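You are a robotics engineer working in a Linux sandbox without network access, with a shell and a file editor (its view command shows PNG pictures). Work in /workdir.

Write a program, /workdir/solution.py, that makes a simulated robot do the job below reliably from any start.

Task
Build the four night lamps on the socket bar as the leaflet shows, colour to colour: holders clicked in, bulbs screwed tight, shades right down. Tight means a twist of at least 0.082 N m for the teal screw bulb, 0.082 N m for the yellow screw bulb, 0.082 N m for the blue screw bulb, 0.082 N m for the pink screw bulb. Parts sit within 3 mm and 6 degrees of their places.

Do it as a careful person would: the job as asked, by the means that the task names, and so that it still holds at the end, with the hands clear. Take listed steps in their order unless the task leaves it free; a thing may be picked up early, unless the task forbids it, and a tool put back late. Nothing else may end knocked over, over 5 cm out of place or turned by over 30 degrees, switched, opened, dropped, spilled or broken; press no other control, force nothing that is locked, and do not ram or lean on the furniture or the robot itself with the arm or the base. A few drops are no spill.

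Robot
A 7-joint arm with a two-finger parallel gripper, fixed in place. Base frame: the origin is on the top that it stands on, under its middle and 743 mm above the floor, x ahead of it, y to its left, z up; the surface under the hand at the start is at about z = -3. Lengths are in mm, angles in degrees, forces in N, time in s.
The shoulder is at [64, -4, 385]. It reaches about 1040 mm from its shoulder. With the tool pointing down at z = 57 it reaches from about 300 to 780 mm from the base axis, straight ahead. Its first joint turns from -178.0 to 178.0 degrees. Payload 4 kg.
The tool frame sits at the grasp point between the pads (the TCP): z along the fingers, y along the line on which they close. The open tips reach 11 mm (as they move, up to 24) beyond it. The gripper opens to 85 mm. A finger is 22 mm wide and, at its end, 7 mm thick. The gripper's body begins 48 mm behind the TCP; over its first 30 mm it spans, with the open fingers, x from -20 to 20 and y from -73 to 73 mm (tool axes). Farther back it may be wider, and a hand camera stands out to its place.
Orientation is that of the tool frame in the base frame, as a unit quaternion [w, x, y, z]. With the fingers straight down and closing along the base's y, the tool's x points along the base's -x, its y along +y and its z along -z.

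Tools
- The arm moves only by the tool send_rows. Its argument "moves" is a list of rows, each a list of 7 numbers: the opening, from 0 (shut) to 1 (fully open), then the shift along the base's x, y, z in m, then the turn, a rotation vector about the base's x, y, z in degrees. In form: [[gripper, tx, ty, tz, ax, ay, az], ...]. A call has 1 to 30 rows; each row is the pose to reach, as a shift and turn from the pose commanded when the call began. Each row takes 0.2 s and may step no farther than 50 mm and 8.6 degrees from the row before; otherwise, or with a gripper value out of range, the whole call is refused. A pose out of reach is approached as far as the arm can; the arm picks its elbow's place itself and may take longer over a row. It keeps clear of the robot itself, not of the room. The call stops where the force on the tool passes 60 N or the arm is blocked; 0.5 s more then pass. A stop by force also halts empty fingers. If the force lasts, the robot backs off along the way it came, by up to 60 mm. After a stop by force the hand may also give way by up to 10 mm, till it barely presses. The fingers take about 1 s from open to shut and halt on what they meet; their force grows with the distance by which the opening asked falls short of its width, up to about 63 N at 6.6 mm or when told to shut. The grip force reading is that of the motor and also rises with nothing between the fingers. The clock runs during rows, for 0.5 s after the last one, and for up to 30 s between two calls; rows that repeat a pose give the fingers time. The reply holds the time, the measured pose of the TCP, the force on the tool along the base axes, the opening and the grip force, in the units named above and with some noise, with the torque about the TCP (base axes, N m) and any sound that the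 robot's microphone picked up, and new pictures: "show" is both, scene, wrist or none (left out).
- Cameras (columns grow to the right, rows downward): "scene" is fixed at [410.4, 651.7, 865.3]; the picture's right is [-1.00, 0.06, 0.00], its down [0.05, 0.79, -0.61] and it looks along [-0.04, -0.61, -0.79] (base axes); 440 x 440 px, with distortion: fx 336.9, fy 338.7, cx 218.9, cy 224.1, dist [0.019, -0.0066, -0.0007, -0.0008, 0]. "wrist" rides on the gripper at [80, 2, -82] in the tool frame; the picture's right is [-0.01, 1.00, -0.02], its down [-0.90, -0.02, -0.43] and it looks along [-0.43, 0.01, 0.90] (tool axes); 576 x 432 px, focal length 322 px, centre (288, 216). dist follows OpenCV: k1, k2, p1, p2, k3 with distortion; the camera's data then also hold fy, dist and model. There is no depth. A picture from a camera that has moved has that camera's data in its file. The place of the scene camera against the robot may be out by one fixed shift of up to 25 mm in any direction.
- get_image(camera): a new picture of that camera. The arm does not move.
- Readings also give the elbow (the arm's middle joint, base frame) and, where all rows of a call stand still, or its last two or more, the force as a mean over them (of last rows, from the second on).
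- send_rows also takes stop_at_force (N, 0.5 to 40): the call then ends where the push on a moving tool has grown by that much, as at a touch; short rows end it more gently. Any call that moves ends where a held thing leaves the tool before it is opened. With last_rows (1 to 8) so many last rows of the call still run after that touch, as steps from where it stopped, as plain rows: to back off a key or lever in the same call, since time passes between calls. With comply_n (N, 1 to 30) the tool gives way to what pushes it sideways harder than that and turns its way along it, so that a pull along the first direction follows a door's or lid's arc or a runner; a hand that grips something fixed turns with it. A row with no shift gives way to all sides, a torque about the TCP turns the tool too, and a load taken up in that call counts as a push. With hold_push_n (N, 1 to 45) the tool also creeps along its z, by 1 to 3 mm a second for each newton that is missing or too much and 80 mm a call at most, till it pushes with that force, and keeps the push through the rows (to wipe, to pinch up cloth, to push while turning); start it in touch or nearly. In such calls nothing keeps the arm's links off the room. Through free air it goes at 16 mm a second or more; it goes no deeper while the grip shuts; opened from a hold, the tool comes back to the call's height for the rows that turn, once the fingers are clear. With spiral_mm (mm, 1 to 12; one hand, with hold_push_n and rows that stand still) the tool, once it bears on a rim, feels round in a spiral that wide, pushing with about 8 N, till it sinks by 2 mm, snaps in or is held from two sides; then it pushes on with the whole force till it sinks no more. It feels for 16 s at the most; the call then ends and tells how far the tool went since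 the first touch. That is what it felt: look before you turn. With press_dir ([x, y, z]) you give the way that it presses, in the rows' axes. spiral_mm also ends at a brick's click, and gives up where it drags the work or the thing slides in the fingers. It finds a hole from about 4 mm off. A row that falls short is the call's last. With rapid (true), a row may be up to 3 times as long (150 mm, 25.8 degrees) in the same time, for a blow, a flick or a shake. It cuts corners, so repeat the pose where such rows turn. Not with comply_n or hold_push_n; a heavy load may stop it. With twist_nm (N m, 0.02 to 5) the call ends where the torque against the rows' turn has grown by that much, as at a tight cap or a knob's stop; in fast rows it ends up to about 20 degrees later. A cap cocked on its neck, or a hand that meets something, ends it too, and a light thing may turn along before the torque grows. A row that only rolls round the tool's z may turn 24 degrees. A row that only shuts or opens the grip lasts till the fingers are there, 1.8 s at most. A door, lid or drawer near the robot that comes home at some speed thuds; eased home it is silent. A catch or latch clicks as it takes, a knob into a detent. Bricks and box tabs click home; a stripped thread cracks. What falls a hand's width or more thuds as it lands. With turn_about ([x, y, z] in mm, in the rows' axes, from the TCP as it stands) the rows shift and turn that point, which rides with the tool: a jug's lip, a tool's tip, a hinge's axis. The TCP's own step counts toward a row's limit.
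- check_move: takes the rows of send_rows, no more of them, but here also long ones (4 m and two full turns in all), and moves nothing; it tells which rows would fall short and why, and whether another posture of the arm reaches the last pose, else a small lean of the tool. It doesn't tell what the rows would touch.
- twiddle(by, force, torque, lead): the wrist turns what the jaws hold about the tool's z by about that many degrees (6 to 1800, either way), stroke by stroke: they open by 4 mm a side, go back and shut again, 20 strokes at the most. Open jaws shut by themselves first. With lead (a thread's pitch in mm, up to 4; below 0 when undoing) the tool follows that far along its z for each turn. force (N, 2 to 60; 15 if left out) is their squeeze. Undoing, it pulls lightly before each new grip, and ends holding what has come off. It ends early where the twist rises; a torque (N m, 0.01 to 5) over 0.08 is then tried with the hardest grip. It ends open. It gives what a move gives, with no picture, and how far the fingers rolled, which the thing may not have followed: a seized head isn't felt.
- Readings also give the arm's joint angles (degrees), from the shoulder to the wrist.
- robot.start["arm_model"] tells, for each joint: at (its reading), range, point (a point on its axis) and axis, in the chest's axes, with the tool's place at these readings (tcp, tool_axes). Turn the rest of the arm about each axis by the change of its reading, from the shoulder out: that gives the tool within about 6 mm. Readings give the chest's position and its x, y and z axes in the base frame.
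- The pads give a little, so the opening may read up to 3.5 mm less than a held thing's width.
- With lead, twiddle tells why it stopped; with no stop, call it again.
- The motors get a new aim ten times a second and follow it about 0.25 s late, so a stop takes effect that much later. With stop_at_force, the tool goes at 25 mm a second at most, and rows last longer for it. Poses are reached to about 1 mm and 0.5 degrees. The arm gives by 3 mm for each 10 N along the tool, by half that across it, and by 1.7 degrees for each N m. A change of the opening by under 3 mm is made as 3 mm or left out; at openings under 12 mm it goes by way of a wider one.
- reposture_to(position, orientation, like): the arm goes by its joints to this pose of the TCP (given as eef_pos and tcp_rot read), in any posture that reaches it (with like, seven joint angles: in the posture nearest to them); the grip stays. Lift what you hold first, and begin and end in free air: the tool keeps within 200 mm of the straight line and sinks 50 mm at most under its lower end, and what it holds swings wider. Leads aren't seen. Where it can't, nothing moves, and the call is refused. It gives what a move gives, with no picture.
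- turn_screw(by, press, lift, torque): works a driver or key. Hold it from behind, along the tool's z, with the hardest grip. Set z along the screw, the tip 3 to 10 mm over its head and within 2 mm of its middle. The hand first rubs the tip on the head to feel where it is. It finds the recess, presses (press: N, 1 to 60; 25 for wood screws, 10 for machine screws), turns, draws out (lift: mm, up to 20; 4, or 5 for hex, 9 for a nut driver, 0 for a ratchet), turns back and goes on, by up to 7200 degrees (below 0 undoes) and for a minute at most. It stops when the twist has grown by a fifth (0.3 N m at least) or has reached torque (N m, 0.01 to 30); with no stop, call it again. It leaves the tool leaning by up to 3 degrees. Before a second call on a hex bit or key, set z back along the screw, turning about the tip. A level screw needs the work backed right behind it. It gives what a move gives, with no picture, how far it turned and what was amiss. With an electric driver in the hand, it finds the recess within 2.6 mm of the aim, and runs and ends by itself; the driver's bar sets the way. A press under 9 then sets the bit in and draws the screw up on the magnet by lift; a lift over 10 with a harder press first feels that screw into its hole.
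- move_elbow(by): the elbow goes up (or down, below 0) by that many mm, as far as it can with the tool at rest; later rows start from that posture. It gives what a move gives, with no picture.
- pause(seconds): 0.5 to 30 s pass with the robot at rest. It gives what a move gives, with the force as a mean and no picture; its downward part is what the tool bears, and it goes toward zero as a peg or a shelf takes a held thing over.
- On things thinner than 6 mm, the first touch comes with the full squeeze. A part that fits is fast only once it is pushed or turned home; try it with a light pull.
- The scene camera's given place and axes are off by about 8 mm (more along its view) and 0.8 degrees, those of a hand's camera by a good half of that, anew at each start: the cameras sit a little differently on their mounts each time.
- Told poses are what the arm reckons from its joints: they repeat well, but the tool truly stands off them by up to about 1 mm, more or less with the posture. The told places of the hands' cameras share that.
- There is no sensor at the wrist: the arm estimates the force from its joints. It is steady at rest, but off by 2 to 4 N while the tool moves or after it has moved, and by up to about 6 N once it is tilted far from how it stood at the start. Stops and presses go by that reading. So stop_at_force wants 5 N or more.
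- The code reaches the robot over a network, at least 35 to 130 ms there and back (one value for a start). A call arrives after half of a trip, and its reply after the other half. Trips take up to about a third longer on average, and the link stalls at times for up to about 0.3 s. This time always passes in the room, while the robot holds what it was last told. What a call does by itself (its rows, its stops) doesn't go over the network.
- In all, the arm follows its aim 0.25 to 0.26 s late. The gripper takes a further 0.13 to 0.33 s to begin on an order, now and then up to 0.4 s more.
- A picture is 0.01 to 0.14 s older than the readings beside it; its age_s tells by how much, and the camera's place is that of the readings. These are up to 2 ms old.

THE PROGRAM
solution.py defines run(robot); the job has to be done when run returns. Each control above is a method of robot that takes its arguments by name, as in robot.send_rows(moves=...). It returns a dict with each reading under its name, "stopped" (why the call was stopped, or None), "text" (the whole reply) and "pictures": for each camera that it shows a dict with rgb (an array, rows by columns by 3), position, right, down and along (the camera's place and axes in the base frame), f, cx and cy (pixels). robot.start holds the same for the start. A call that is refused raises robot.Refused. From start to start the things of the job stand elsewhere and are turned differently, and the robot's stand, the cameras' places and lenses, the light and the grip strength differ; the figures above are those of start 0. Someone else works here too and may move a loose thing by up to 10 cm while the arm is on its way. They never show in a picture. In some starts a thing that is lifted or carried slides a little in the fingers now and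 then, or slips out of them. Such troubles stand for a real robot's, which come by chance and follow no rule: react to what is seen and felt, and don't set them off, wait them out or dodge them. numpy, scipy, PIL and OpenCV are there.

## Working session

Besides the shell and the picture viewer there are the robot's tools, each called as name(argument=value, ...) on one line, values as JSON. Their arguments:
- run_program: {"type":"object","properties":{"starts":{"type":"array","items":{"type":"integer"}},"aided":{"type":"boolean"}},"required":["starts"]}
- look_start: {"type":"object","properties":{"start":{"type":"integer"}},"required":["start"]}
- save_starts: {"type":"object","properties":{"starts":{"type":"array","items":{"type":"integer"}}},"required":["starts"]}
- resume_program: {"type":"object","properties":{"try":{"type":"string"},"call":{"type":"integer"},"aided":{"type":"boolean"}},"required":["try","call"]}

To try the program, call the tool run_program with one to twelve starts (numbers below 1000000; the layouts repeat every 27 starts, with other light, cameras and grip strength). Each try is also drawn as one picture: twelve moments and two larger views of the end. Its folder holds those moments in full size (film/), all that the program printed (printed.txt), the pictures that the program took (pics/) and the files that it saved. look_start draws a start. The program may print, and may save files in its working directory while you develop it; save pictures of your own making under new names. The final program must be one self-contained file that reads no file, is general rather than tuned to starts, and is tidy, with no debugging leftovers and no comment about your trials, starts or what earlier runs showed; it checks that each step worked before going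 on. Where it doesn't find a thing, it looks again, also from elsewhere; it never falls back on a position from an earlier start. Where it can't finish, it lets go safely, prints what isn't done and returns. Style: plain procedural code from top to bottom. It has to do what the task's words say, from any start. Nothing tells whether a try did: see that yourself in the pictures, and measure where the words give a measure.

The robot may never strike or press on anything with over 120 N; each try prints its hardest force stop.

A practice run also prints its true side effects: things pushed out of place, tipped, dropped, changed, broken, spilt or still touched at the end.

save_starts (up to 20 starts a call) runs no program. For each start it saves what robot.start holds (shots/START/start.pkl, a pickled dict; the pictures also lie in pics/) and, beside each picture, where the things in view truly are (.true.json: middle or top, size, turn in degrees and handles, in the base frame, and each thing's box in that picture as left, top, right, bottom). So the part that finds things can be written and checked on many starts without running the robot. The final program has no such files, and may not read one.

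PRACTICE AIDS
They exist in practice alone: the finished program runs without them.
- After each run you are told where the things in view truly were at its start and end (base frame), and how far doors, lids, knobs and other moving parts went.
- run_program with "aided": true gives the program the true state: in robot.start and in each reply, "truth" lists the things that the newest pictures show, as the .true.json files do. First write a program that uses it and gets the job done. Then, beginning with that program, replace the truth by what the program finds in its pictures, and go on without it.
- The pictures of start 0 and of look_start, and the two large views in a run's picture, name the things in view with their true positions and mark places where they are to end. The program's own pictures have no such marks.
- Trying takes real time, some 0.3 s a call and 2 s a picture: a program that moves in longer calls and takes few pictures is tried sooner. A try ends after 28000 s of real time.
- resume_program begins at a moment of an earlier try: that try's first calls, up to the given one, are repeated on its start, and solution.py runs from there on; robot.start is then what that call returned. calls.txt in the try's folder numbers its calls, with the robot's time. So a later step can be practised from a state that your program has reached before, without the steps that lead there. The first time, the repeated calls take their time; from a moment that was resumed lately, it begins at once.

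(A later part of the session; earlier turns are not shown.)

View /workdir/view/a.png

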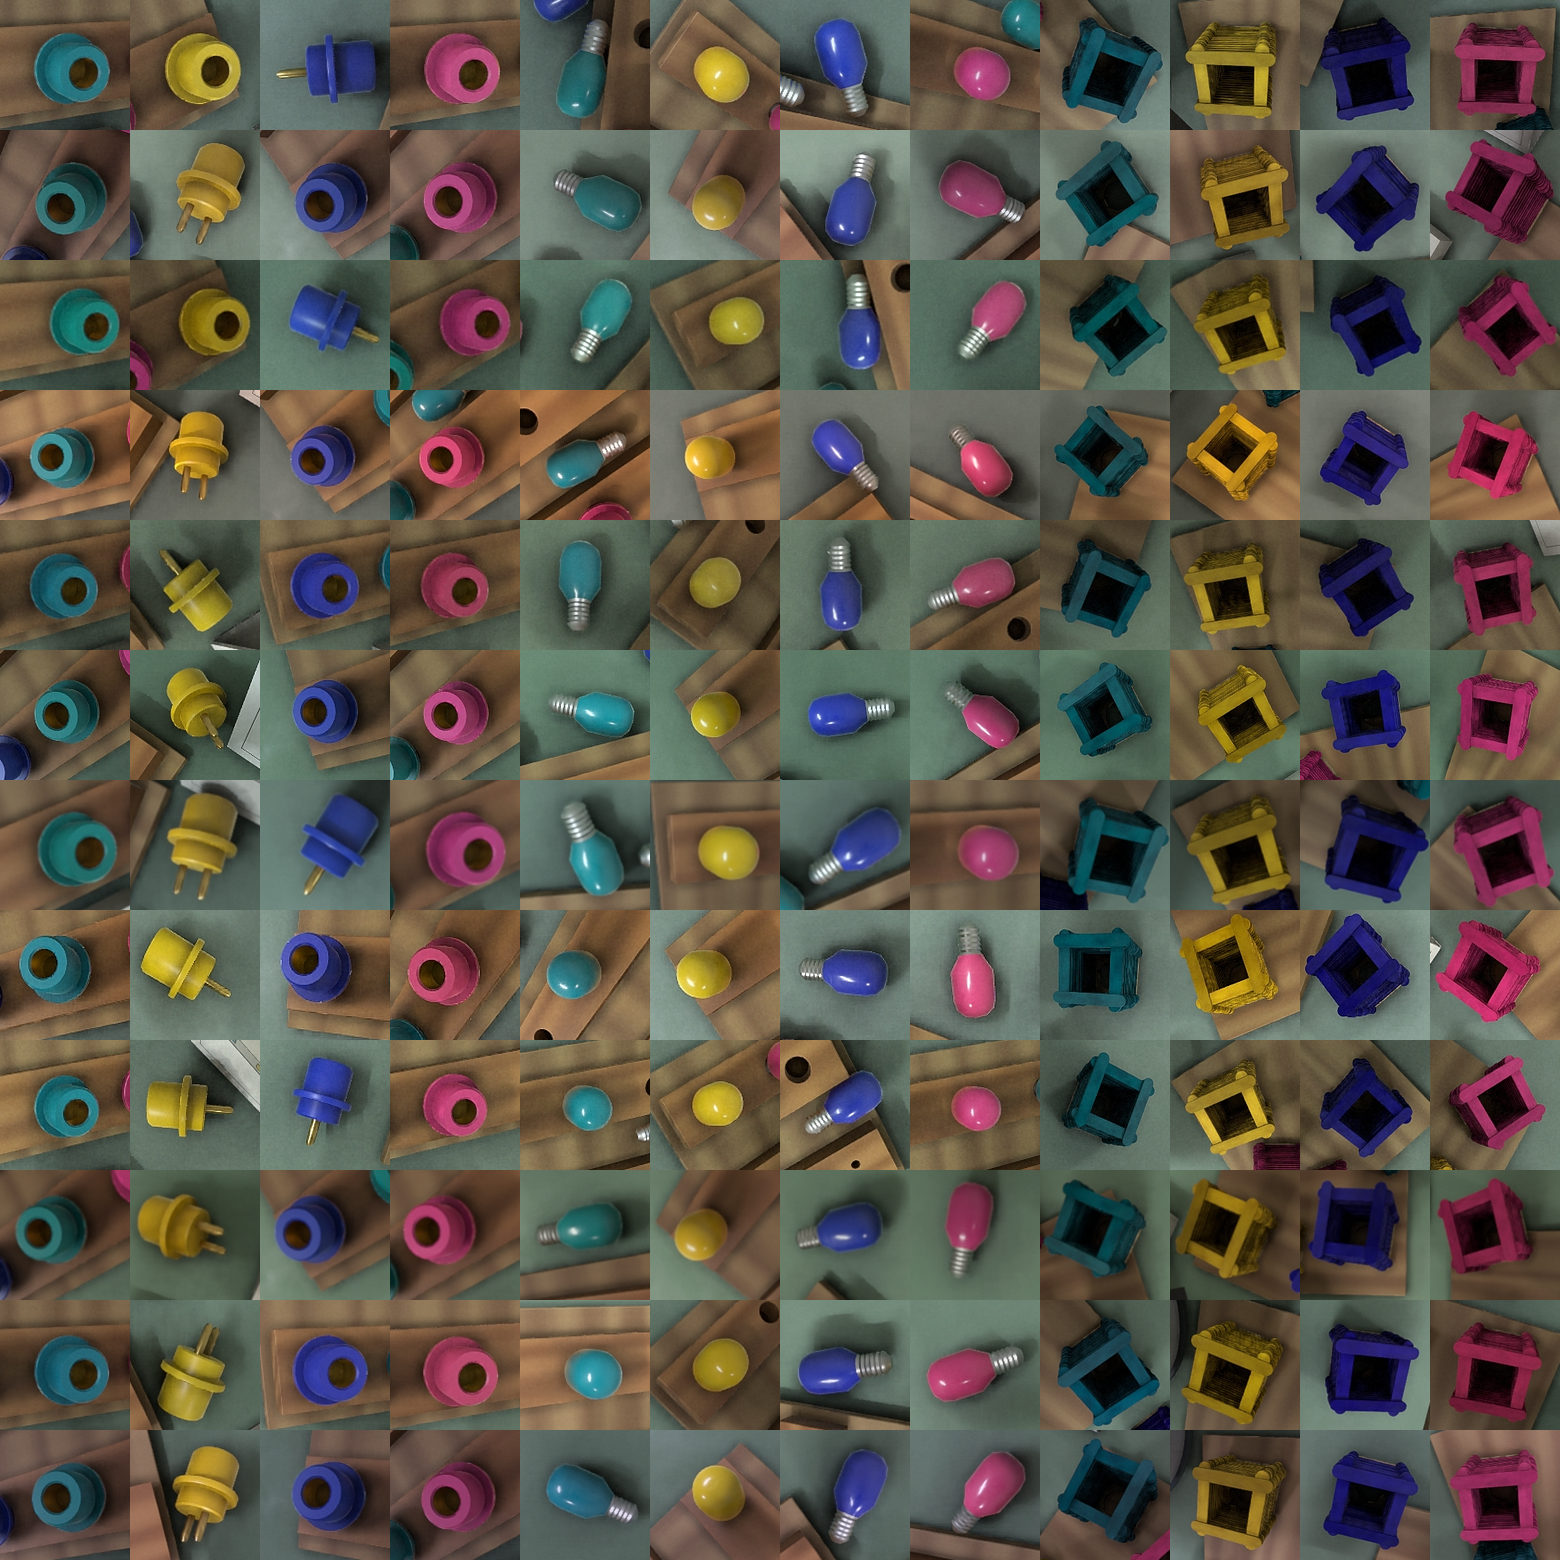

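View /workdir/view/b.png

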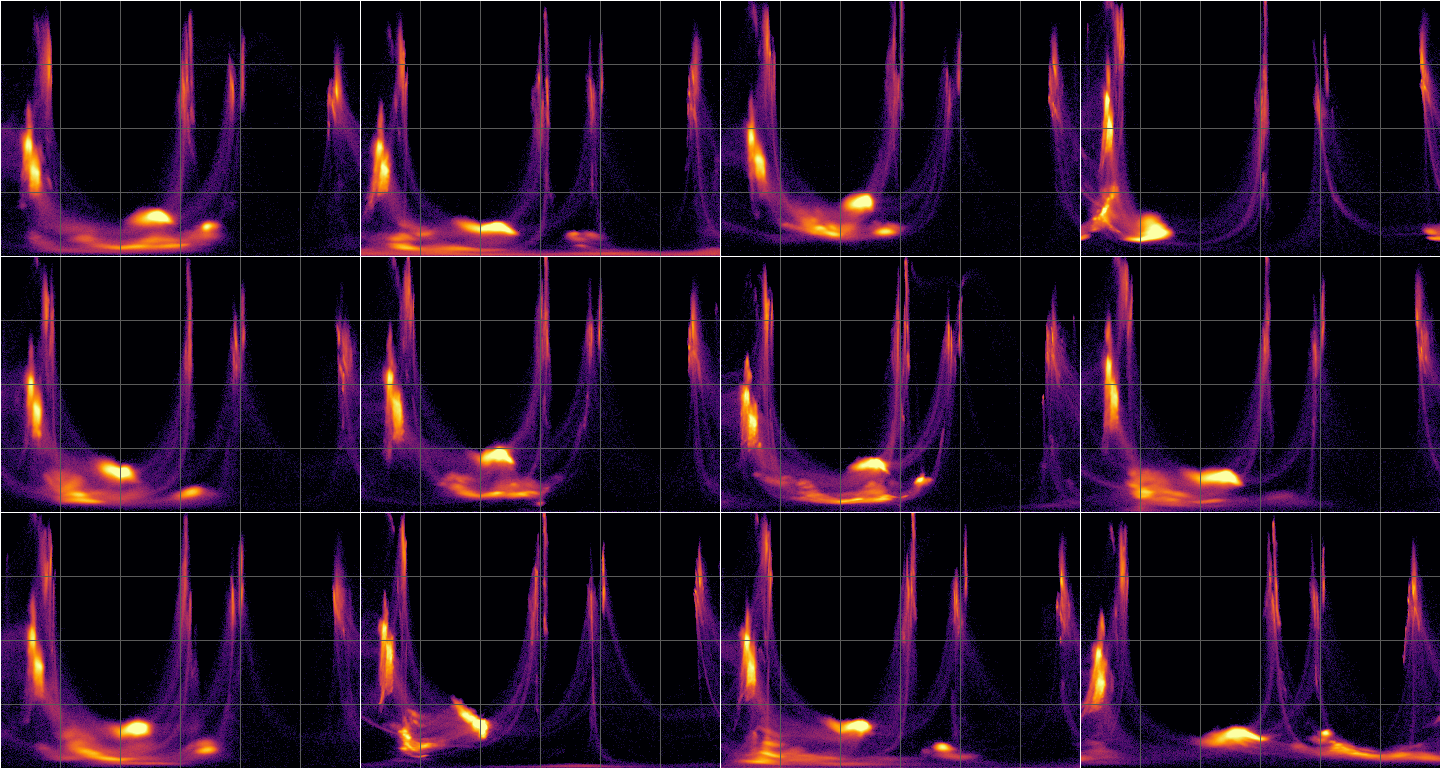

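```bash
cd /workdir && cat src/10_base.py src/30_space.py
```

```text
"""Builds the four night lamps on the socket bar: holders, then bulbs, then shades.

Lengths are in mm and angles in degrees. A pose is a 4 x 4 matrix in the base frame.
All that is known about the robot and the table lives in one dict, called w.
"""
import cv2
import numpy as np
from scipy.optimize import least_squares
from scipy.spatial.transform import Rotation

COLOURS = ("teal", "yellow", "blue", "pink")
UP = np.array([0.0, 0.0, 1.0])

# The robot.
SHOULDER = np.array([60.0, 0.0, 385.0])
UPPER_ARM, FOREARM, HAND = 420.8, 314.3, 309.5
NEAREST, FARTHEST = 252.0, 728.0
WIDE = 85.0
FINGERS_DOWN = np.diag([1.0, -1.0, -1.0])


class Setback(Exception):
    """A step did not work; whoever catches this looks again and tries anew."""


# ---------------------------------------------------------------- geometry

def unit(v):
    v = np.asarray(v, float)
    return v / np.maximum(np.linalg.norm(v, axis=-1, keepdims=True), 1e-9)


def heading(angle):
    return np.array([np.cos(np.radians(angle)), np.sin(np.radians(angle)), 0.0])


def bearing(v):
    return np.degrees(np.arctan2(v[1], v[0]))


def wrap(angle, period=360.0):
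    return (angle + period / 2) % period - period / 2


def turn(vector):
    return cv2.Rodrigues(np.radians(np.asarray(vector, float)))[0]


def turn_between(a, b):
    """The rotation vector, in base axes, that leads from pose a to pose b."""
    return Rotation.from_matrix(b[:3, :3] @ a[:3, :3].T).as_rotvec(degrees=True)


def angle_between(a, b):
    return np.degrees(np.arccos(np.clip(np.sum(unit(a) * unit(b), axis=-1), -1, 1)))


def swing(a, b):
    """The shortest rotation that lays direction a on direction b."""
    return turn(unit(np.cross(a, b)) * angle_between(a, b))


def pose(position=(0, 0, 0), rotation=None):
    result = np.eye(4)
    result[:3, 3] = position
    if rotation is not None:
        result[:3, :3] = rotation
    return result


def inverse(a):
    return np.linalg.inv(a)


def shifted(a, shift):
    result = a.copy()
    result[..., :3, 3] += shift
    return result


def turned_about(a, point, vector):
    rotation = turn(vector)
    return pose(point - rotation @ point, rotation) @ a


def place(a, points):
    return np.asarray(points, float) @ a[:3, :3].T + a[:3, 3]


def distance(a, b):
    return np.linalg.norm(a[:3, 3] - b[:3, 3])


def blend(a, b, share):
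    return pose(a[:3, 3] + share * (b[:3, 3] - a[:3, 3]), turn(share * turn_between(a, b)) @ a[:3, :3])


# ---------------------------------------------------------------- room for the arm

def fingertip(gap):
    """How far the fingertips reach beyond the TCP at an opening."""
    return np.sqrt(57.15 ** 2 - (gap / 2 - 5.2) ** 2) - 32.5


def pad_points(gap):
    outline = [(x, 0) for x in (-11, -5.5, 0, 5.5, 11)] + [(x, z) for x in (-11, 11) for z in (6, 12, 19, 27, 37)]
    return np.array([(x, side * (gap / 2 + y), fingertip(gap) - z, 0.0)
                     for x, z in outline for y in (0, 7.5) for side in (-1, 1)])


def hand_balls(w, gap):
    """The hand behind the pads as balls (x, y, z, radius) in the tool frame."""
    half, tip = gap / 2, fingertip(gap)
    inner = np.linspace((half + 7.6, tip - 44.5), (13.2, -77.5), 4)[:3]
    outer = np.linspace((half + 25.6, tip - 51), (55 + 7 * gap / WIDE, -63 - 24 * gap / WIDE), 3)
    balls = [(0, 0, -100, 38), (0, 0, -125, 42), (-43, 0, -115, 24), (-43, 0, -140, 24)]
    balls += [(0, 0, z, 48) for z in (-165, -200, -235, -270, -310)]
    balls += [(58, y, -158, 22) for y in (-30, 0, 30)]
    balls.append((*place(w["mount"], (0, 0, -22)), 27))
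    for side in (-1, 1):
        balls += [(x, side * y, z, 8) for y, z in inner for x in (-12, 12)]
        balls += [(x, side * y, z, 8) for y, z in outer for x in (-7, 7)]
        balls.append((0, side * 22, -87, 26))
    return np.array(balls, float)


def block(frame, low, high, is_round=False):
    """An obstacle: a box in a frame, or the cylinder along z that fills it."""
    low, high = np.asarray(low, float), np.asarray(high, float)
    return frame @ pose((low + high) / 2), (high - low) / 2, is_round


def room_at(points, obstacles):
    """Each point's distance from the nearest obstacle, negative inside one."""
    room = np.full(points.shape[:-1], 1e3)
    for frame, half, is_round in obstacles:
        local = np.abs((points - frame[:3, 3]) @ frame[:3, :3])
        z = local[..., 2] - half[2]
        if is_round:
            x, y = np.hypot(local[..., 0], local[..., 1]) - half[0], -1e3
        else:
            x, y = local[..., 0] - half[0], local[..., 1] - half[1]
        outside = np.sqrt(np.maximum(x, 0) ** 2 + np.maximum(y, 0) ** 2 + np.maximum(z, 0) ** 2)
        room = np.minimum(room, outside + np.minimum(np.maximum(np.maximum(x, y), z), 0))
    return room


def room_for(poses, balls, obstacles):
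    """For each pose, the least room that a set of balls riding on it has."""
    poses = np.asarray(poses).reshape(-1, 4, 4)
    centres = balls[:, :3] @ poses[:, :3, :3].transpose(0, 2, 1) + poses[:, None, :3, 3]
    return (room_at(centres, obstacles) - balls[:, 3]).min(axis=1)


def posture(tools):
    """For tool poses, with the elbow up: stretch, wrist bend, wrist twist, wrist and forearm direction."""
    tools = np.asarray(tools).reshape(-1, 4, 4)
    wrist = tools[:, :3, 3] - HAND * tools[:, :3, 2]
    span = wrist - SHOULDER
    stretch = np.linalg.norm(span, axis=1)
    outward = unit(span * (1, 1, 0))
    corner = np.clip((stretch ** 2 + FOREARM ** 2 - UPPER_ARM ** 2) / (2 * stretch * FOREARM), -1, 1)
    slope = (np.arcsin(span[:, 2] / stretch) - np.arccos(corner))[:, None]
    forearm = outward * np.cos(slope) + UP * np.sin(slope)
    back = UP * np.cos(slope) - outward * np.sin(slope)
    relative = np.stack([back, np.cross(forearm, back), forearm], axis=1) @ tools[:, :3, :3]
    bend = np.degrees(np.arccos(np.clip(relative[:, 2, 2], -1, 1)))
    twist = np.degrees(np.arctan2(relative[:, 1, 0] - relative[:, 0, 1], relative[:, 0, 0] + relative[:, 1, 1]))
    return stretch, bend, twist, wrist, forearm


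def strain(tools):
    """How awkward tool poses are for the arm: 0 when easy, infinite when out of reach."""
    stretch, bend, twist, wrist, _ = posture(tools)
    sweep = bearing((wrist - SHOULDER).T)
    radius = np.linalg.norm((wrist - SHOULDER)[:, :2], axis=1)
    cost = (np.abs(twist) / 100) ** 4 + np.maximum(0, stretch - 690) / 30 + np.maximum(0, 275 - stretch) / 25
    reached = ((stretch > NEAREST) & (stretch < FARTHEST) & (radius > 190) & (bend < 110)
               & (np.abs(twist) < 150) & (sweep > -140) & (sweep < 95))
    return np.where(reached, cost, np.inf)


def arm_room(w, tools, gap, obstacles):
    """For each tool pose, the room left for the hand's body and the forearm."""
    wrist, forearm = posture(tools)[3:]
    along = wrist[:, None] - forearm[:, None] * np.array([60.0, 120.0, 180.0])[:, None]
    return np.minimum(room_for(tools, hand_balls(w, gap), obstacles), room_at(along, obstacles).min(axis=1) - 55)


def total_room(w, tools, gap, obstacles):
    """The room left for all that moves, with what the fingers hold."""
    room = np.minimum(arm_room(w, tools, gap, obstacles), room_for(tools, pad_points(gap), obstacles))
    if w["held"]:
        room = np.minimum(room, room_for(np.asarray(tools) @ w["in_hand"], part_balls(w, w["held"][0]), obstacles))
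    return room


def to_polar(tool):
    """A tool pose as the wrist's sweep and radius, the TCP's height, the lean and the spin."""
    span = tool[:3, 3] - HAND * tool[:3, 2] - SHOULDER
    local = turn(-UP * bearing(span)) @ tool[:3, :3]
    lean = unit(np.cross(-UP, local[:, 2])) * angle_between(-UP, local[:, 2])
    spin = bearing(turn(-lean) @ local[:, 0])
    return np.array([bearing(span), np.hypot(span[0], span[1]), tool[2, 3], lean[0], lean[1], spin])


def from_polar(polar):
    sweep, radius, height, lean_x, lean_y, spin = polar
    rotation = turn(UP * sweep) @ turn((lean_x, lean_y, 0)) @ turn(UP * spin) @ FINGERS_DOWN
    position = SHOULDER + radius * heading(sweep) + HAND * rotation[:, 2]
    return pose((position[0], position[1], height), rotation)


def arc(w, start, goal):
    """A path round the robot's column on which the last joint keeps inside its range."""
    a, b = to_polar(start), to_polar(goal)
    wound = w["joints"][4] + w["joints"][6]
    a[5] = wound + wrap(a[5] - wound)
    b[5] = wrap(b[5] + posture(goal)[2][0]) - posture(goal)[2][0]
    count = int(np.max(np.abs(b - a) / (3, 20, 20, 4, 4, 8))) + 2
    return [from_polar(polar) for polar in np.linspace(a, b, count)]


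def line(start, goal):
    count = int(max(distance(start, goal) / 15, np.linalg.norm(turn_between(start, goal)) / 4)) + 2
    return [blend(start, goal, share) for share in np.linspace(0, 1, count)]


def raised(tool, height):
    """The pose lifted to a height, and drawn in or pushed out as far as the arm needs it."""
    if height <= tool[2, 3]:
        return tool
    polar = to_polar(tool)
    polar[2] = height
    rise = height - HAND * tool[2, 2] - SHOULDER[2]
    polar[1] = np.clip(polar[1], np.sqrt(max((NEAREST + 1) ** 2 - rise ** 2, 0)),
                       np.sqrt((FARTHEST - 1) ** 2 - rise ** 2))
    return from_polar(polar)


def route(w, goal, gap):
    """The lowest free way to a pose, as legs: up, across and down."""
    start, obstacles = w["aim"], surroundings(w)
    margins = np.minimum(total_room(w, [start, goal], gap, obstacles) - 2.5, 8)
    for height in np.arange(min(start[2, 3], goal[2, 3]), 480, 20):
        high_start, high_goal = raised(start, height), raised(goal, height)
        legs = [line(start, high_start), arc(w, high_start, high_goal), line(high_goal, goal)]
        if all(total_room(w, leg, gap, obstacles).min() > margin
               for leg, margin in zip((legs[1], legs[0], legs[2]), (16, *margins))):
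            return legs
    return None
```

```bash
cd /workdir && cat src/40_motion.py dev/devlog.py dev/data.py dev/collect.py dev/mont.py; nproc; free -g; python3 -c "import cv2,scipy,numpy;print(cv2.__version__,scipy.__version__,numpy.__version__)"; df -h /workdir
```

```text
# ---------------------------------------------------------------- moving

def note(w, reply):
    """Keeps the readings of a reply."""
    q = reply["tcp_rot"]
    w["tool"] = pose(reply["eef_pos"], Rotation.from_quat([q[1], q[2], q[3], q[0]]).as_matrix())
    w["gap"], w["joints"], w["reply"] = reply["finger_gap"], reply["joint angles"], reply
    w["force"] = np.array(reply["force"], float)
    w["heard"] += str(reply.get("heard", ""))
    return reply


def as_rows(w, poses):
    return [[float(np.clip(w["opening"] / WIDE, 0, 1)), *((p[:3, 3] - w["aim"][:3, 3]) / 1000).tolist(),
             *turn_between(w["aim"], p).tolist()] for p in poses]


def send(w, poses, **options):
    """Runs through poses, one to a row, and keeps track of the commanded pose."""
    for first in range(0, len(poses), 30):
        batch = poses[first:first + 30]
        reply = note(w, w["robot"].send_rows(moves=as_rows(w, batch), **options))
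        if reply["stopped"] or "hold_push_n" in options:
            w["aim"] = w["tool"]
            break
        w["aim"] = batch[-1]
    LOG(w, "send", len(poses), options)  #DEV
    return reply


def paced(path, pace):
    """Spreads rows along a path, at most pace mm apart, with a soft start and stop."""
    steps = [max(distance(a, b) / pace, np.linalg.norm(turn_between(a, b)) / 8.0) for a, b in zip(path, path[1:])]
    marks = np.concatenate([[0], np.cumsum(steps)])
    if marks[-1] < 1e-3:
        return []
    speeds = np.ones(int(np.ceil(marks[-1] + 1.1)))
    speeds[0], speeds[-1] = 0.5, 0.4
    where = np.interp(np.cumsum(speeds) / speeds.sum() * marks[-1], marks, np.arange(len(path)))
    index = np.minimum(where.astype(int), len(path) - 2)
    return [blend(path[i], path[i + 1], at - i) for i, at in zip(index, where)]


def agree(w):
    """In free air the tool stands where it is commanded: evens out any drift between the two."""
    drifted = distance(w["aim"], w["tool"]) > 1.8 or np.linalg.norm(turn_between(w["aim"], w["tool"])) > 1
    w["aim"] = blend(w["aim"], w["tool"], 1.0 if drifted else 0.35)


def slide(w, goal, pace=12.0, **options):
    """Moves the tool along a straight line."""
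    return send(w, paced([w["aim"], goal], pace) or [goal], **options)


def set_opening(w, opening):
    w["opening"] = opening
    return send(w, [w["aim"]])


def within_reach(w, path):
    """Asks the arm whether it can follow a path from where it stands."""
    picks = np.unique(np.linspace(0, len(path) - 1, 28).round().astype(int))
    try:
        answer = w["robot"].check_move(moves=as_rows(w, [path[i] for i in picks]))
    except w["robot"].Refused:
        return False
    if "fall short" in answer["text"]: LOG(w, answer["text"])  #DEV
    return "fall short" not in answer["text"]


def travel(w, goal, opening=None):
    """Takes the tool to a pose through free air."""
    if opening is not None:
        w["opening"] = opening
    legs = route(w, goal, max(w["gap"], w["opening"]))
    if legs is None:
        raise Setback("no free way for the arm")
    rows = [row for leg in legs for row in paced(leg, 28.0 if w["held"] else 42.0)] + [goal]
    reply = send(w, rows)
    agree(w)
    if reply["stopped"] or distance(w["tool"], goal) > 12 or np.linalg.norm(turn_between(w["tool"], goal)) > 4:
        raise Setback("the arm did not get there (%s)" % (reply["stopped"] or "out of reach"))


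def viewpoints(w, target, direction, span):
    """Tool poses from which the camera sees a point from about that direction, the best first."""
    sight = unit((-0.25, 0, 1))
    tools, costs = [], []
    for leaning in [direction] + [unit(direction + 0.2 * heading(a)) for a in range(0, 360, 60)]:
        for extra in (0, 35, 80, 150):
            for spin in range(0, 360, 20):
                rotation = swing(-UP, -leaning) @ turn(UP * spin) @ FINGERS_DOWN @ swing(sight, UP)
                tools.append(pose(target + leaning * (span + extra) - rotation @ w["mount"][:3, 3], rotation))
                costs.append(extra / 30 + angle_between(leaning, direction) / 8)
    tools = np.array(tools)
    change = np.degrees(np.arccos(np.clip((np.sum(tools[:, :3, :3] * w["aim"][:3, :3], axis=(1, 2)) - 1) / 2, -1, 1)))
    costs = costs + strain(tools) + change / 90 + (angle_between(tools[:, :3, 2], -UP) / 40) ** 2
    costs[total_room(w, tools, WIDE, surroundings(w)) < 18] = np.inf
    return [tools[i] for i in np.argsort(costs) if np.isfinite(costs[i])]


def view(w, target, direction=UP, span=185.0):
    """Goes to look at a point and returns the picture."""
    for tool in viewpoints(w, target, unit(direction), span)[:24:3]:
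        legs = route(w, tool, WIDE)
        if legs and within_reach(w, sum(legs, [])):
            travel(w, tool, WIDE)
            return picture(w)
    raise Setback("no place to look from")



import pickle as _pk, time as _tm
_T0=_tm.time(); _N=[0]; _F=[None]
def _out(*a):
    if _F[0] is None: _F[0]=open('log.txt','w')
    print(*a,file=_F[0],flush=True)
def LOG(w,*a):
    if a and isinstance(a[0],str) and a[0]=='send':
        r=w['reply']
        _out('    . t%.0f n%d'%(r['time_s'],a[1]),a[2] or '',r['eef_pos'],'e',np.round(w['tool'][:3,3]-w['aim'][:3,3],1),'J',[int(j) for j in w['joints']],'F',r['force'],'g',r['finger_gap'],r['gripper_force'],r.get('heard') or '',r['stopped'] or '')
    else:
        _out('  # [%.0f|%.0f|p%d]'%(w['reply']['time_s'] if 'reply' in w else 0,_tm.time()-_T0,_N[0]),*[np.round(x,2) if isinstance(x,(np.ndarray,float)) else x for x in a])
def KEEP(w,reply):
    _N[0]+=1
    c={k:v for k,v in reply['pictures']['wrist'].items()}
    c['rgb']=cv2.imencode('.png',c['rgb'])[1]
    _pk.dump(dict(cam=c,truth=reply.get('truth'),tool=w['tool'],gap=w['gap'],held=w['held'],in_hand=w.get('in_hand'),state={k:v for k,v in w.items() if k not in('robot','reply','truth','shots','table')}),open('p%03d.pkl'%_N[0],'wb'))
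    w['truth']={**w.get('truth',{}),**{x['name']:x for x in reply.get('truth') or [] if 'size' in x}}
    return _N[0]
import pickle,glob,cv2,numpy as np,re,os
RUNS=sorted(glob.glob('/workdir/runs/011_*'))
def load(run,i):
    d=pickle.load(open(f'{run}/p{i:03d}.pkl','rb')); d['cam']['rgb']=cv2.imdecode(d['cam']['rgb'],1); return d
def npics(run): return len(glob.glob(run+'/p[0-9]*.pkl'))
def alltruth(run):
    T={}
    for i in range(1,npics(run)+1):
        d=pickle.load(open(f'{run}/p{i:03d}.pkl','rb'))
        T.update({x['name']:x for x in d['truth'] if 'size' in x})
    return T
def index(run):
    f=run+'/log.txt' if os.path.exists(run+'/log.txt') else run+'/printed.txt'
    I={}
    for l in open(f):
        m=re.match(r'  # \[.*?\] ([a-z \-]+) (\d+)$',l.strip('\n'))
        if m: I.setdefault(m[1],[]).append(int(m[2]))
    return I
def proj(c,p):
    v=np.array(p)-c['position']; z=v@c['along']; return c['cx']+c['f']*(v@c['right'])/z,c['cy']+c['f']*(v@c['down'])/z,z
def picture(w):
    r=w['robot'].get_image(camera='wrist'); return KEEP(w,r)
def tpose(x):
    return pose(x['centre'],turn(UP*x['yaw']))
def surroundings(w):
    o=[block(pose(),(-2000,-2000,-100),(2000,2000,0)),block(pose(),(-100,-135,0),(135,220,115))]
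    for n,x in w.get('truth',{}).items():
        h=np.array(x['size'])/2
        if 'leaflet' in n:
            f=tpose(x)@pose((0,-h[1],-h[2]),turn((60,0,0)))
            o.append(block(f,(-h[0],0,-150),(h[0],h[2]*2/0.86,5)))
        elif any(k in n for k in('shade','holder','bulb','bar')): o.append(block(tpose(x),-h,h))
    return o
def run(robot):
    w=dict(robot=robot,heard='',held=None,opening=WIDE)
    note(w,robot.start); w['aim']=w['tool']; c=robot.start['pictures']['wrist']
    w['mount']=inverse(w['tool'])@pose(c['position'],np.array([c['right'],c['down'],c['along']]).T)
    w['truth']={x['name']:x for x in robot.start['truth'] if 'size' in x}
    slide(w,raised(w['aim'],390),40)
    for a,sp in [(70,-50),(45,-30),(50,15),(78,55),(56,70),(34,70),(12,70),(-10,70),(-32,70),(-54,70),(-76,70)]:
        g=from_polar((a,350,410,10*np.sin(np.radians(sp)),-8-10*np.cos(np.radians(sp)),sp))
        send(w,paced(arc(w,w['aim'],g),42)+[g]); agree(w); picture(w)
    T=w['truth']; B=tpose(T['socket bar']); s=T['socket bar']['size'][0]/390
    for x,d,span in [(-60,(0,0,1),260),(-100,(-.5,0,1),170),(0,(.45,0.1,1),170),(-50,(0,0.4,1),170),(-90,(0,-.4,1),170),(60,(0,.1,1),160)]:
        try: LOG(w,'bar',view(w,place(B,(x,0,16*s)),B[:3,:3]@d,span))
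        except Setback as e: LOG(w,e)
    names=sorted([n for n in T if any(k in n for k in('mini shade','holder','screw bulb'))],key=lambda n:-bearing(np.array(T[n]['centre'])-SHOULDER))
    for n in names:
        p=np.array(w['truth'][n]['centre']); side=heading(bearing(p-SHOULDER)+90)
        if T[n]['tilt']>40: side=heading(T[n]['yaw'])
        for k in (1,-1):
            try: LOG(w,n,view(w,p,UP+k*0.38*side,210 if 'shade' in n else 175))
            except Setback as e: LOG(w,n,e)
import sys,pickle,numpy as np
from PIL import Image,ImageDraw
def load(f):
    if f.endswith('.pkl'):
        d=pickle.load(open(f,'rb'))
        if 'cam' in d:
            import cv2; return Image.fromarray(cv2.imdecode(d['cam']['rgb'],1))
        if 'pictures' in d: d=list(d['pictures'].values())[0]
        return Image.fromarray(d['rgb'])
    return Image.open(f).convert('RGB')
out,cols,sc=sys.argv[1],int(sys.argv[2]),float(sys.argv[3])
fs=sys.argv[4:]
ims=[load(f) for f in fs]
w=int(max(i.width for i in ims)*sc);h=int(max(i.height for i in ims)*sc)
M=Image.new('RGB',(w*cols,h*((len(ims)+cols-1)//cols)))
for k,(im,f) in enumerate(zip(ims,fs)):
    im=im.resize((int(im.width*sc),int(im.height*sc)),Image.LANCZOS); ImageDraw.Draw(im).text((3,3),f.split('/')[-1],fill='red')
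    M.paste(im,(w*(k%cols),h*(k//cols)))
M.save(out)
2
               total        used        free      shared  buff/cache   available
Mem:               3           0           3           0           0           3
Swap:              0           0           0
4.12.0 1.16.1 2.3.5
Filesystem      Size  Used Avail Use% Mounted on
/dev/vda        252G  2.0G   80G   3% /
```

```bash
cd /workdir && python3 dev/mont.py view/m1.png 4 0.8 runs/011_start31/p00[1-9].pkl runs/011_start31/p01[0-2].pkl && python3 dev/mont.py view/m2.png 4 0.8 runs/011_start31/p01[3-9].pkl runs/011_start31/p02[0-4].pkl; grep '#' runs/011_start31/log.txt | head -40
```

```text
  # [34|40|p12] bar 12
  # [36|42|p13] bar 13
  # [40|47|p14] bar 14
  # [43|50|p15] bar 15
  # [46|54|p16] bar 16
  # [50|58|p17] bar 17
  # [54|63|p18] blue plug-in holder 18
  # [57|68|p19] blue plug-in holder 19
  # [61|72|p20] yellow screw bulb 20
  # [63|75|p21] yellow screw bulb 21
  # [66|79|p22] pink screw bulb 22
  # [69|82|p23] pink screw bulb 23
  # [72|87|p24] teal plug-in holder 24
  # [74|90|p25] teal plug-in holder 25
  # [78|95|p26] teal screw bulb 26
  # [81|98|p27] teal screw bulb 27
  # [85|103|p28] blue screw bulb 28
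  # [88|106|p29] blue screw bulb 29
  # [90|110|p30] pink plug-in holder 30
  # [94|113|p31] pink plug-in holder 31
  # [96|117|p32] yellow plug-in holder 32
  # [99|121|p33] yellow plug-in holder 33
  # [104|126|p34] pink mini shade 34
  # [107|130|p35] pink mini shade 35
  # [111|134|p36] yellow mini shade 36
  # [114|138|p37] yellow mini shade 37
  # [117|142|p38] teal mini shade 38
  # [120|147|p39] teal mini shade 39
  # [123|150|p40] blue mini shade 40
  # [126|154|p41] blue mini shade 41
```

View /workdir/view/m1.png

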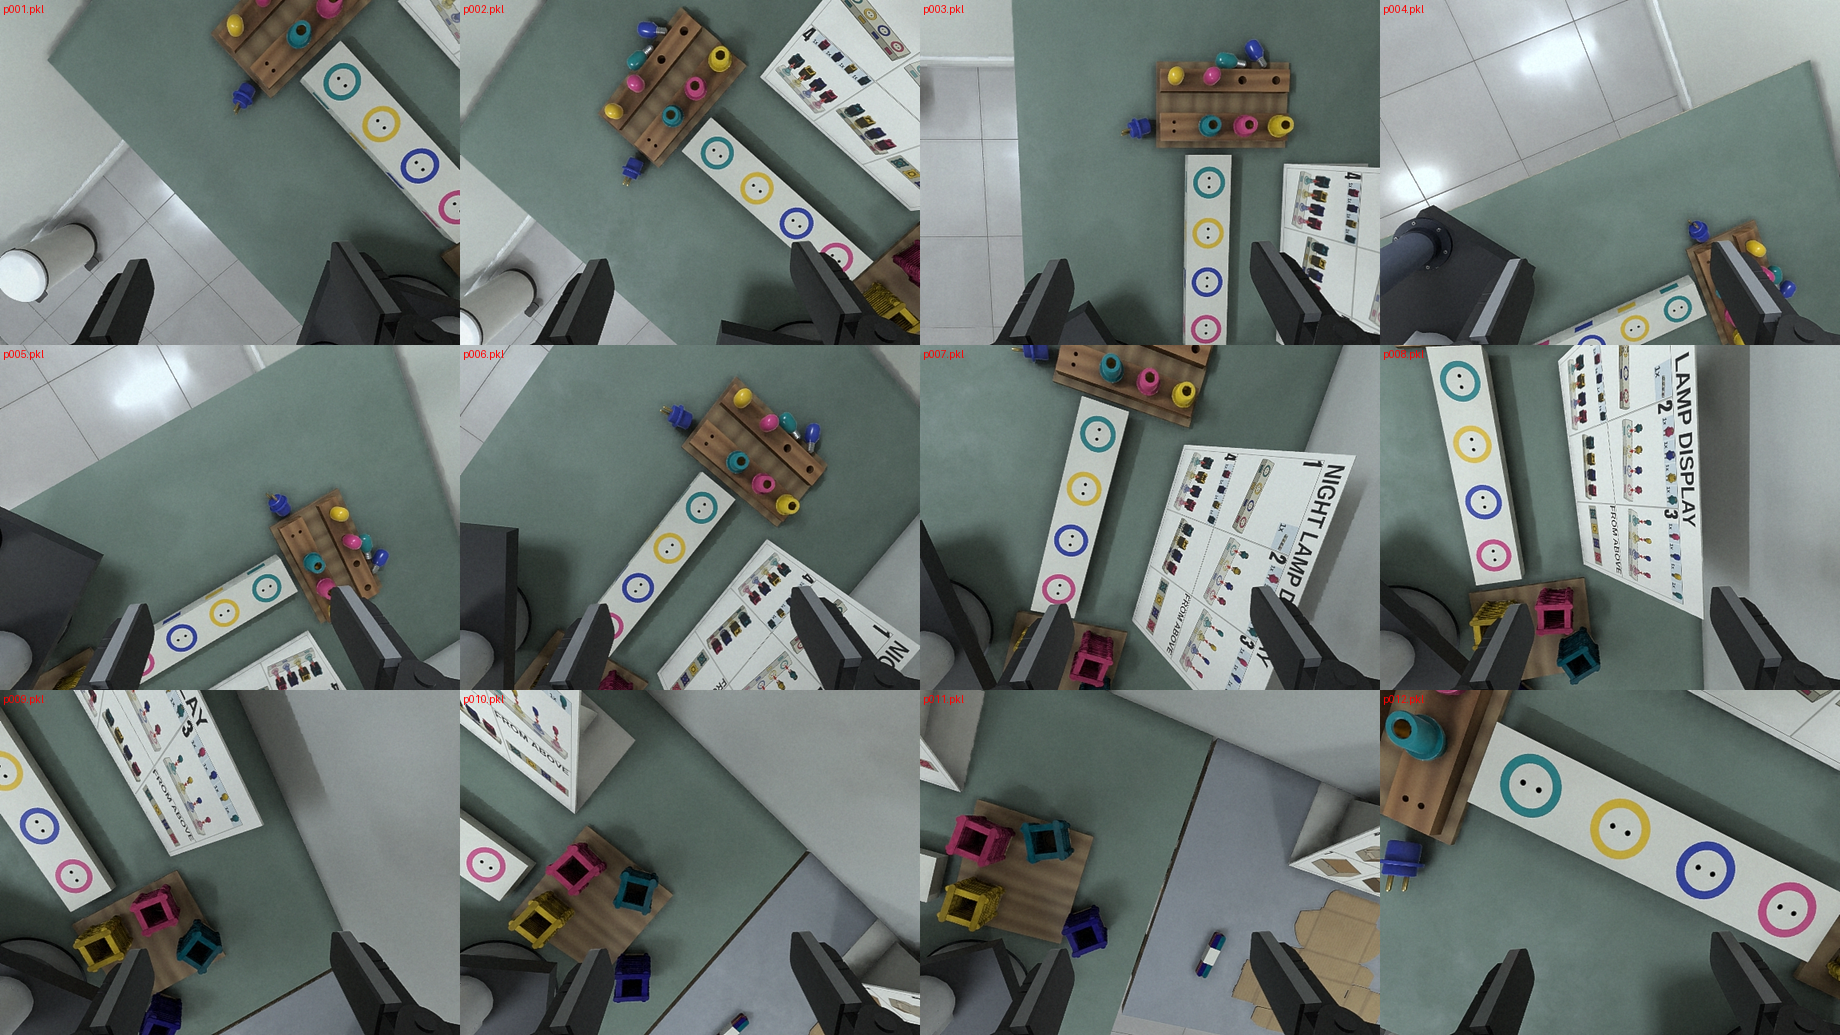

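View /workdir/view/m2.png

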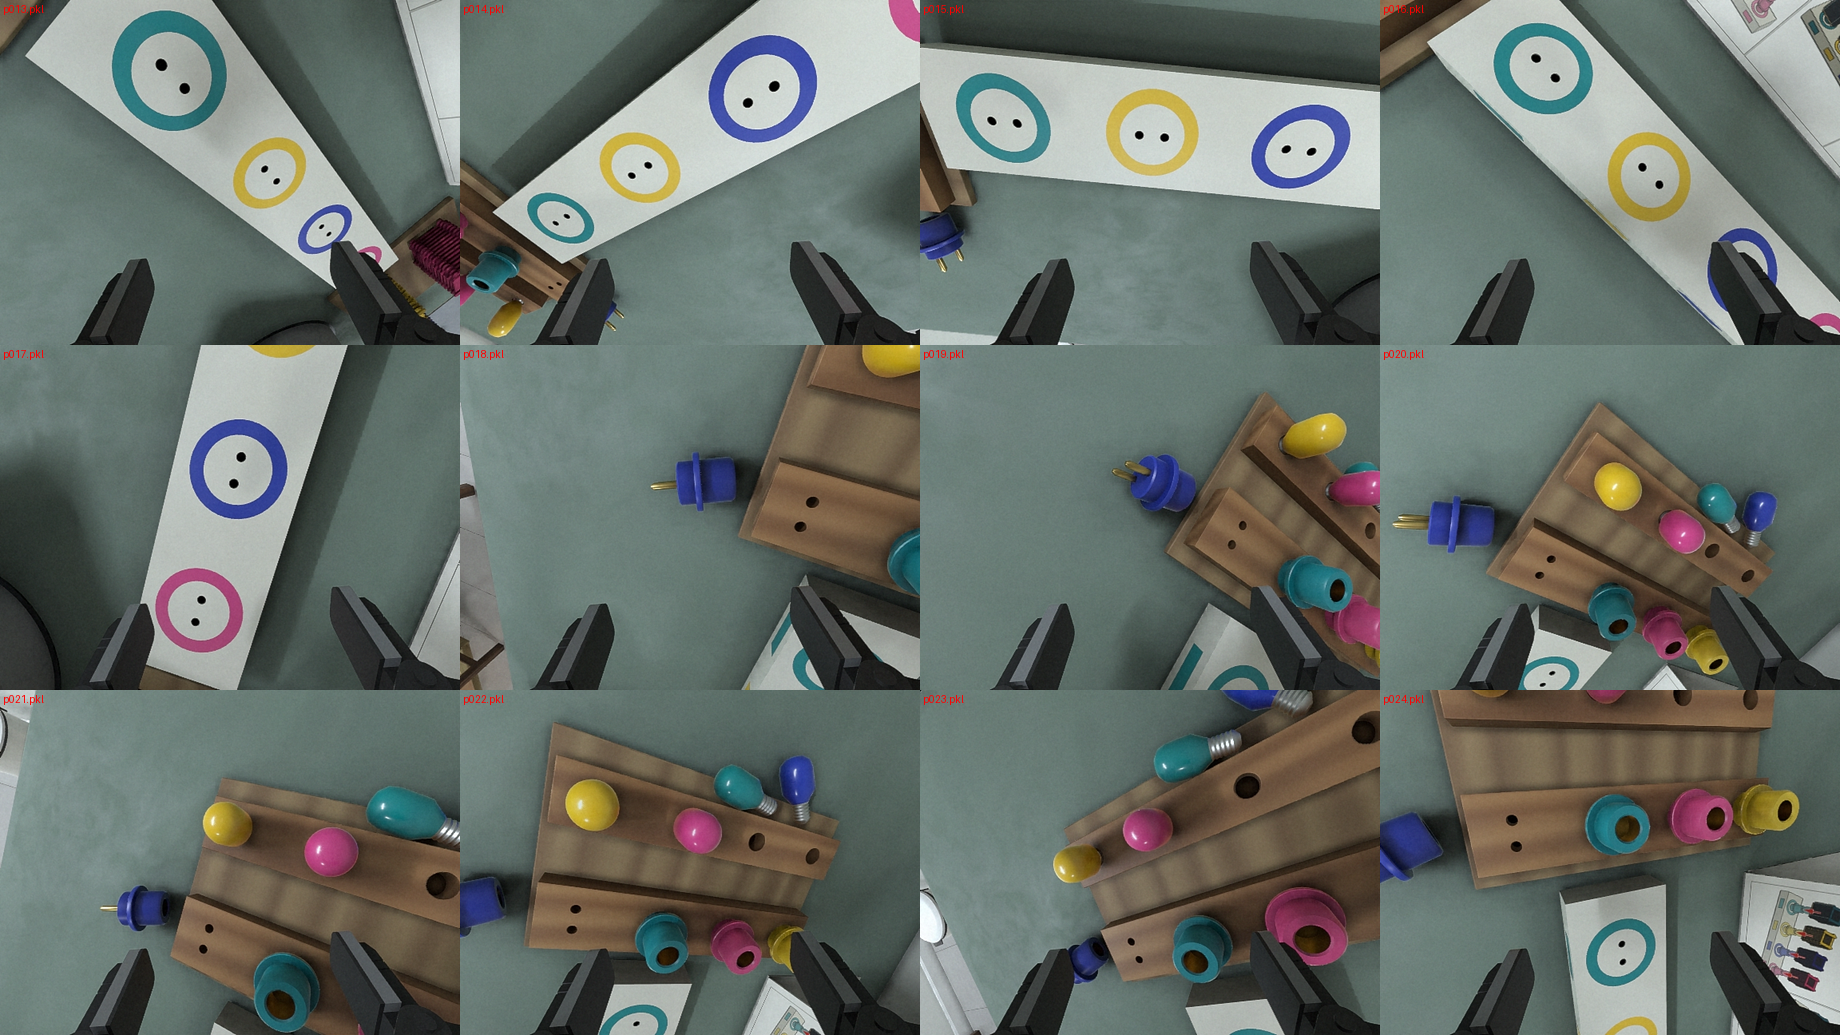

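```bash
cd /workdir && python3 dev/mont.py view/m1.png 4 0.8 runs/011_start31/p03[4-9].pkl runs/005_start3/a[12356].pkl runs/008_start3/a[1-5].pkl
```

```text
(no output)
```

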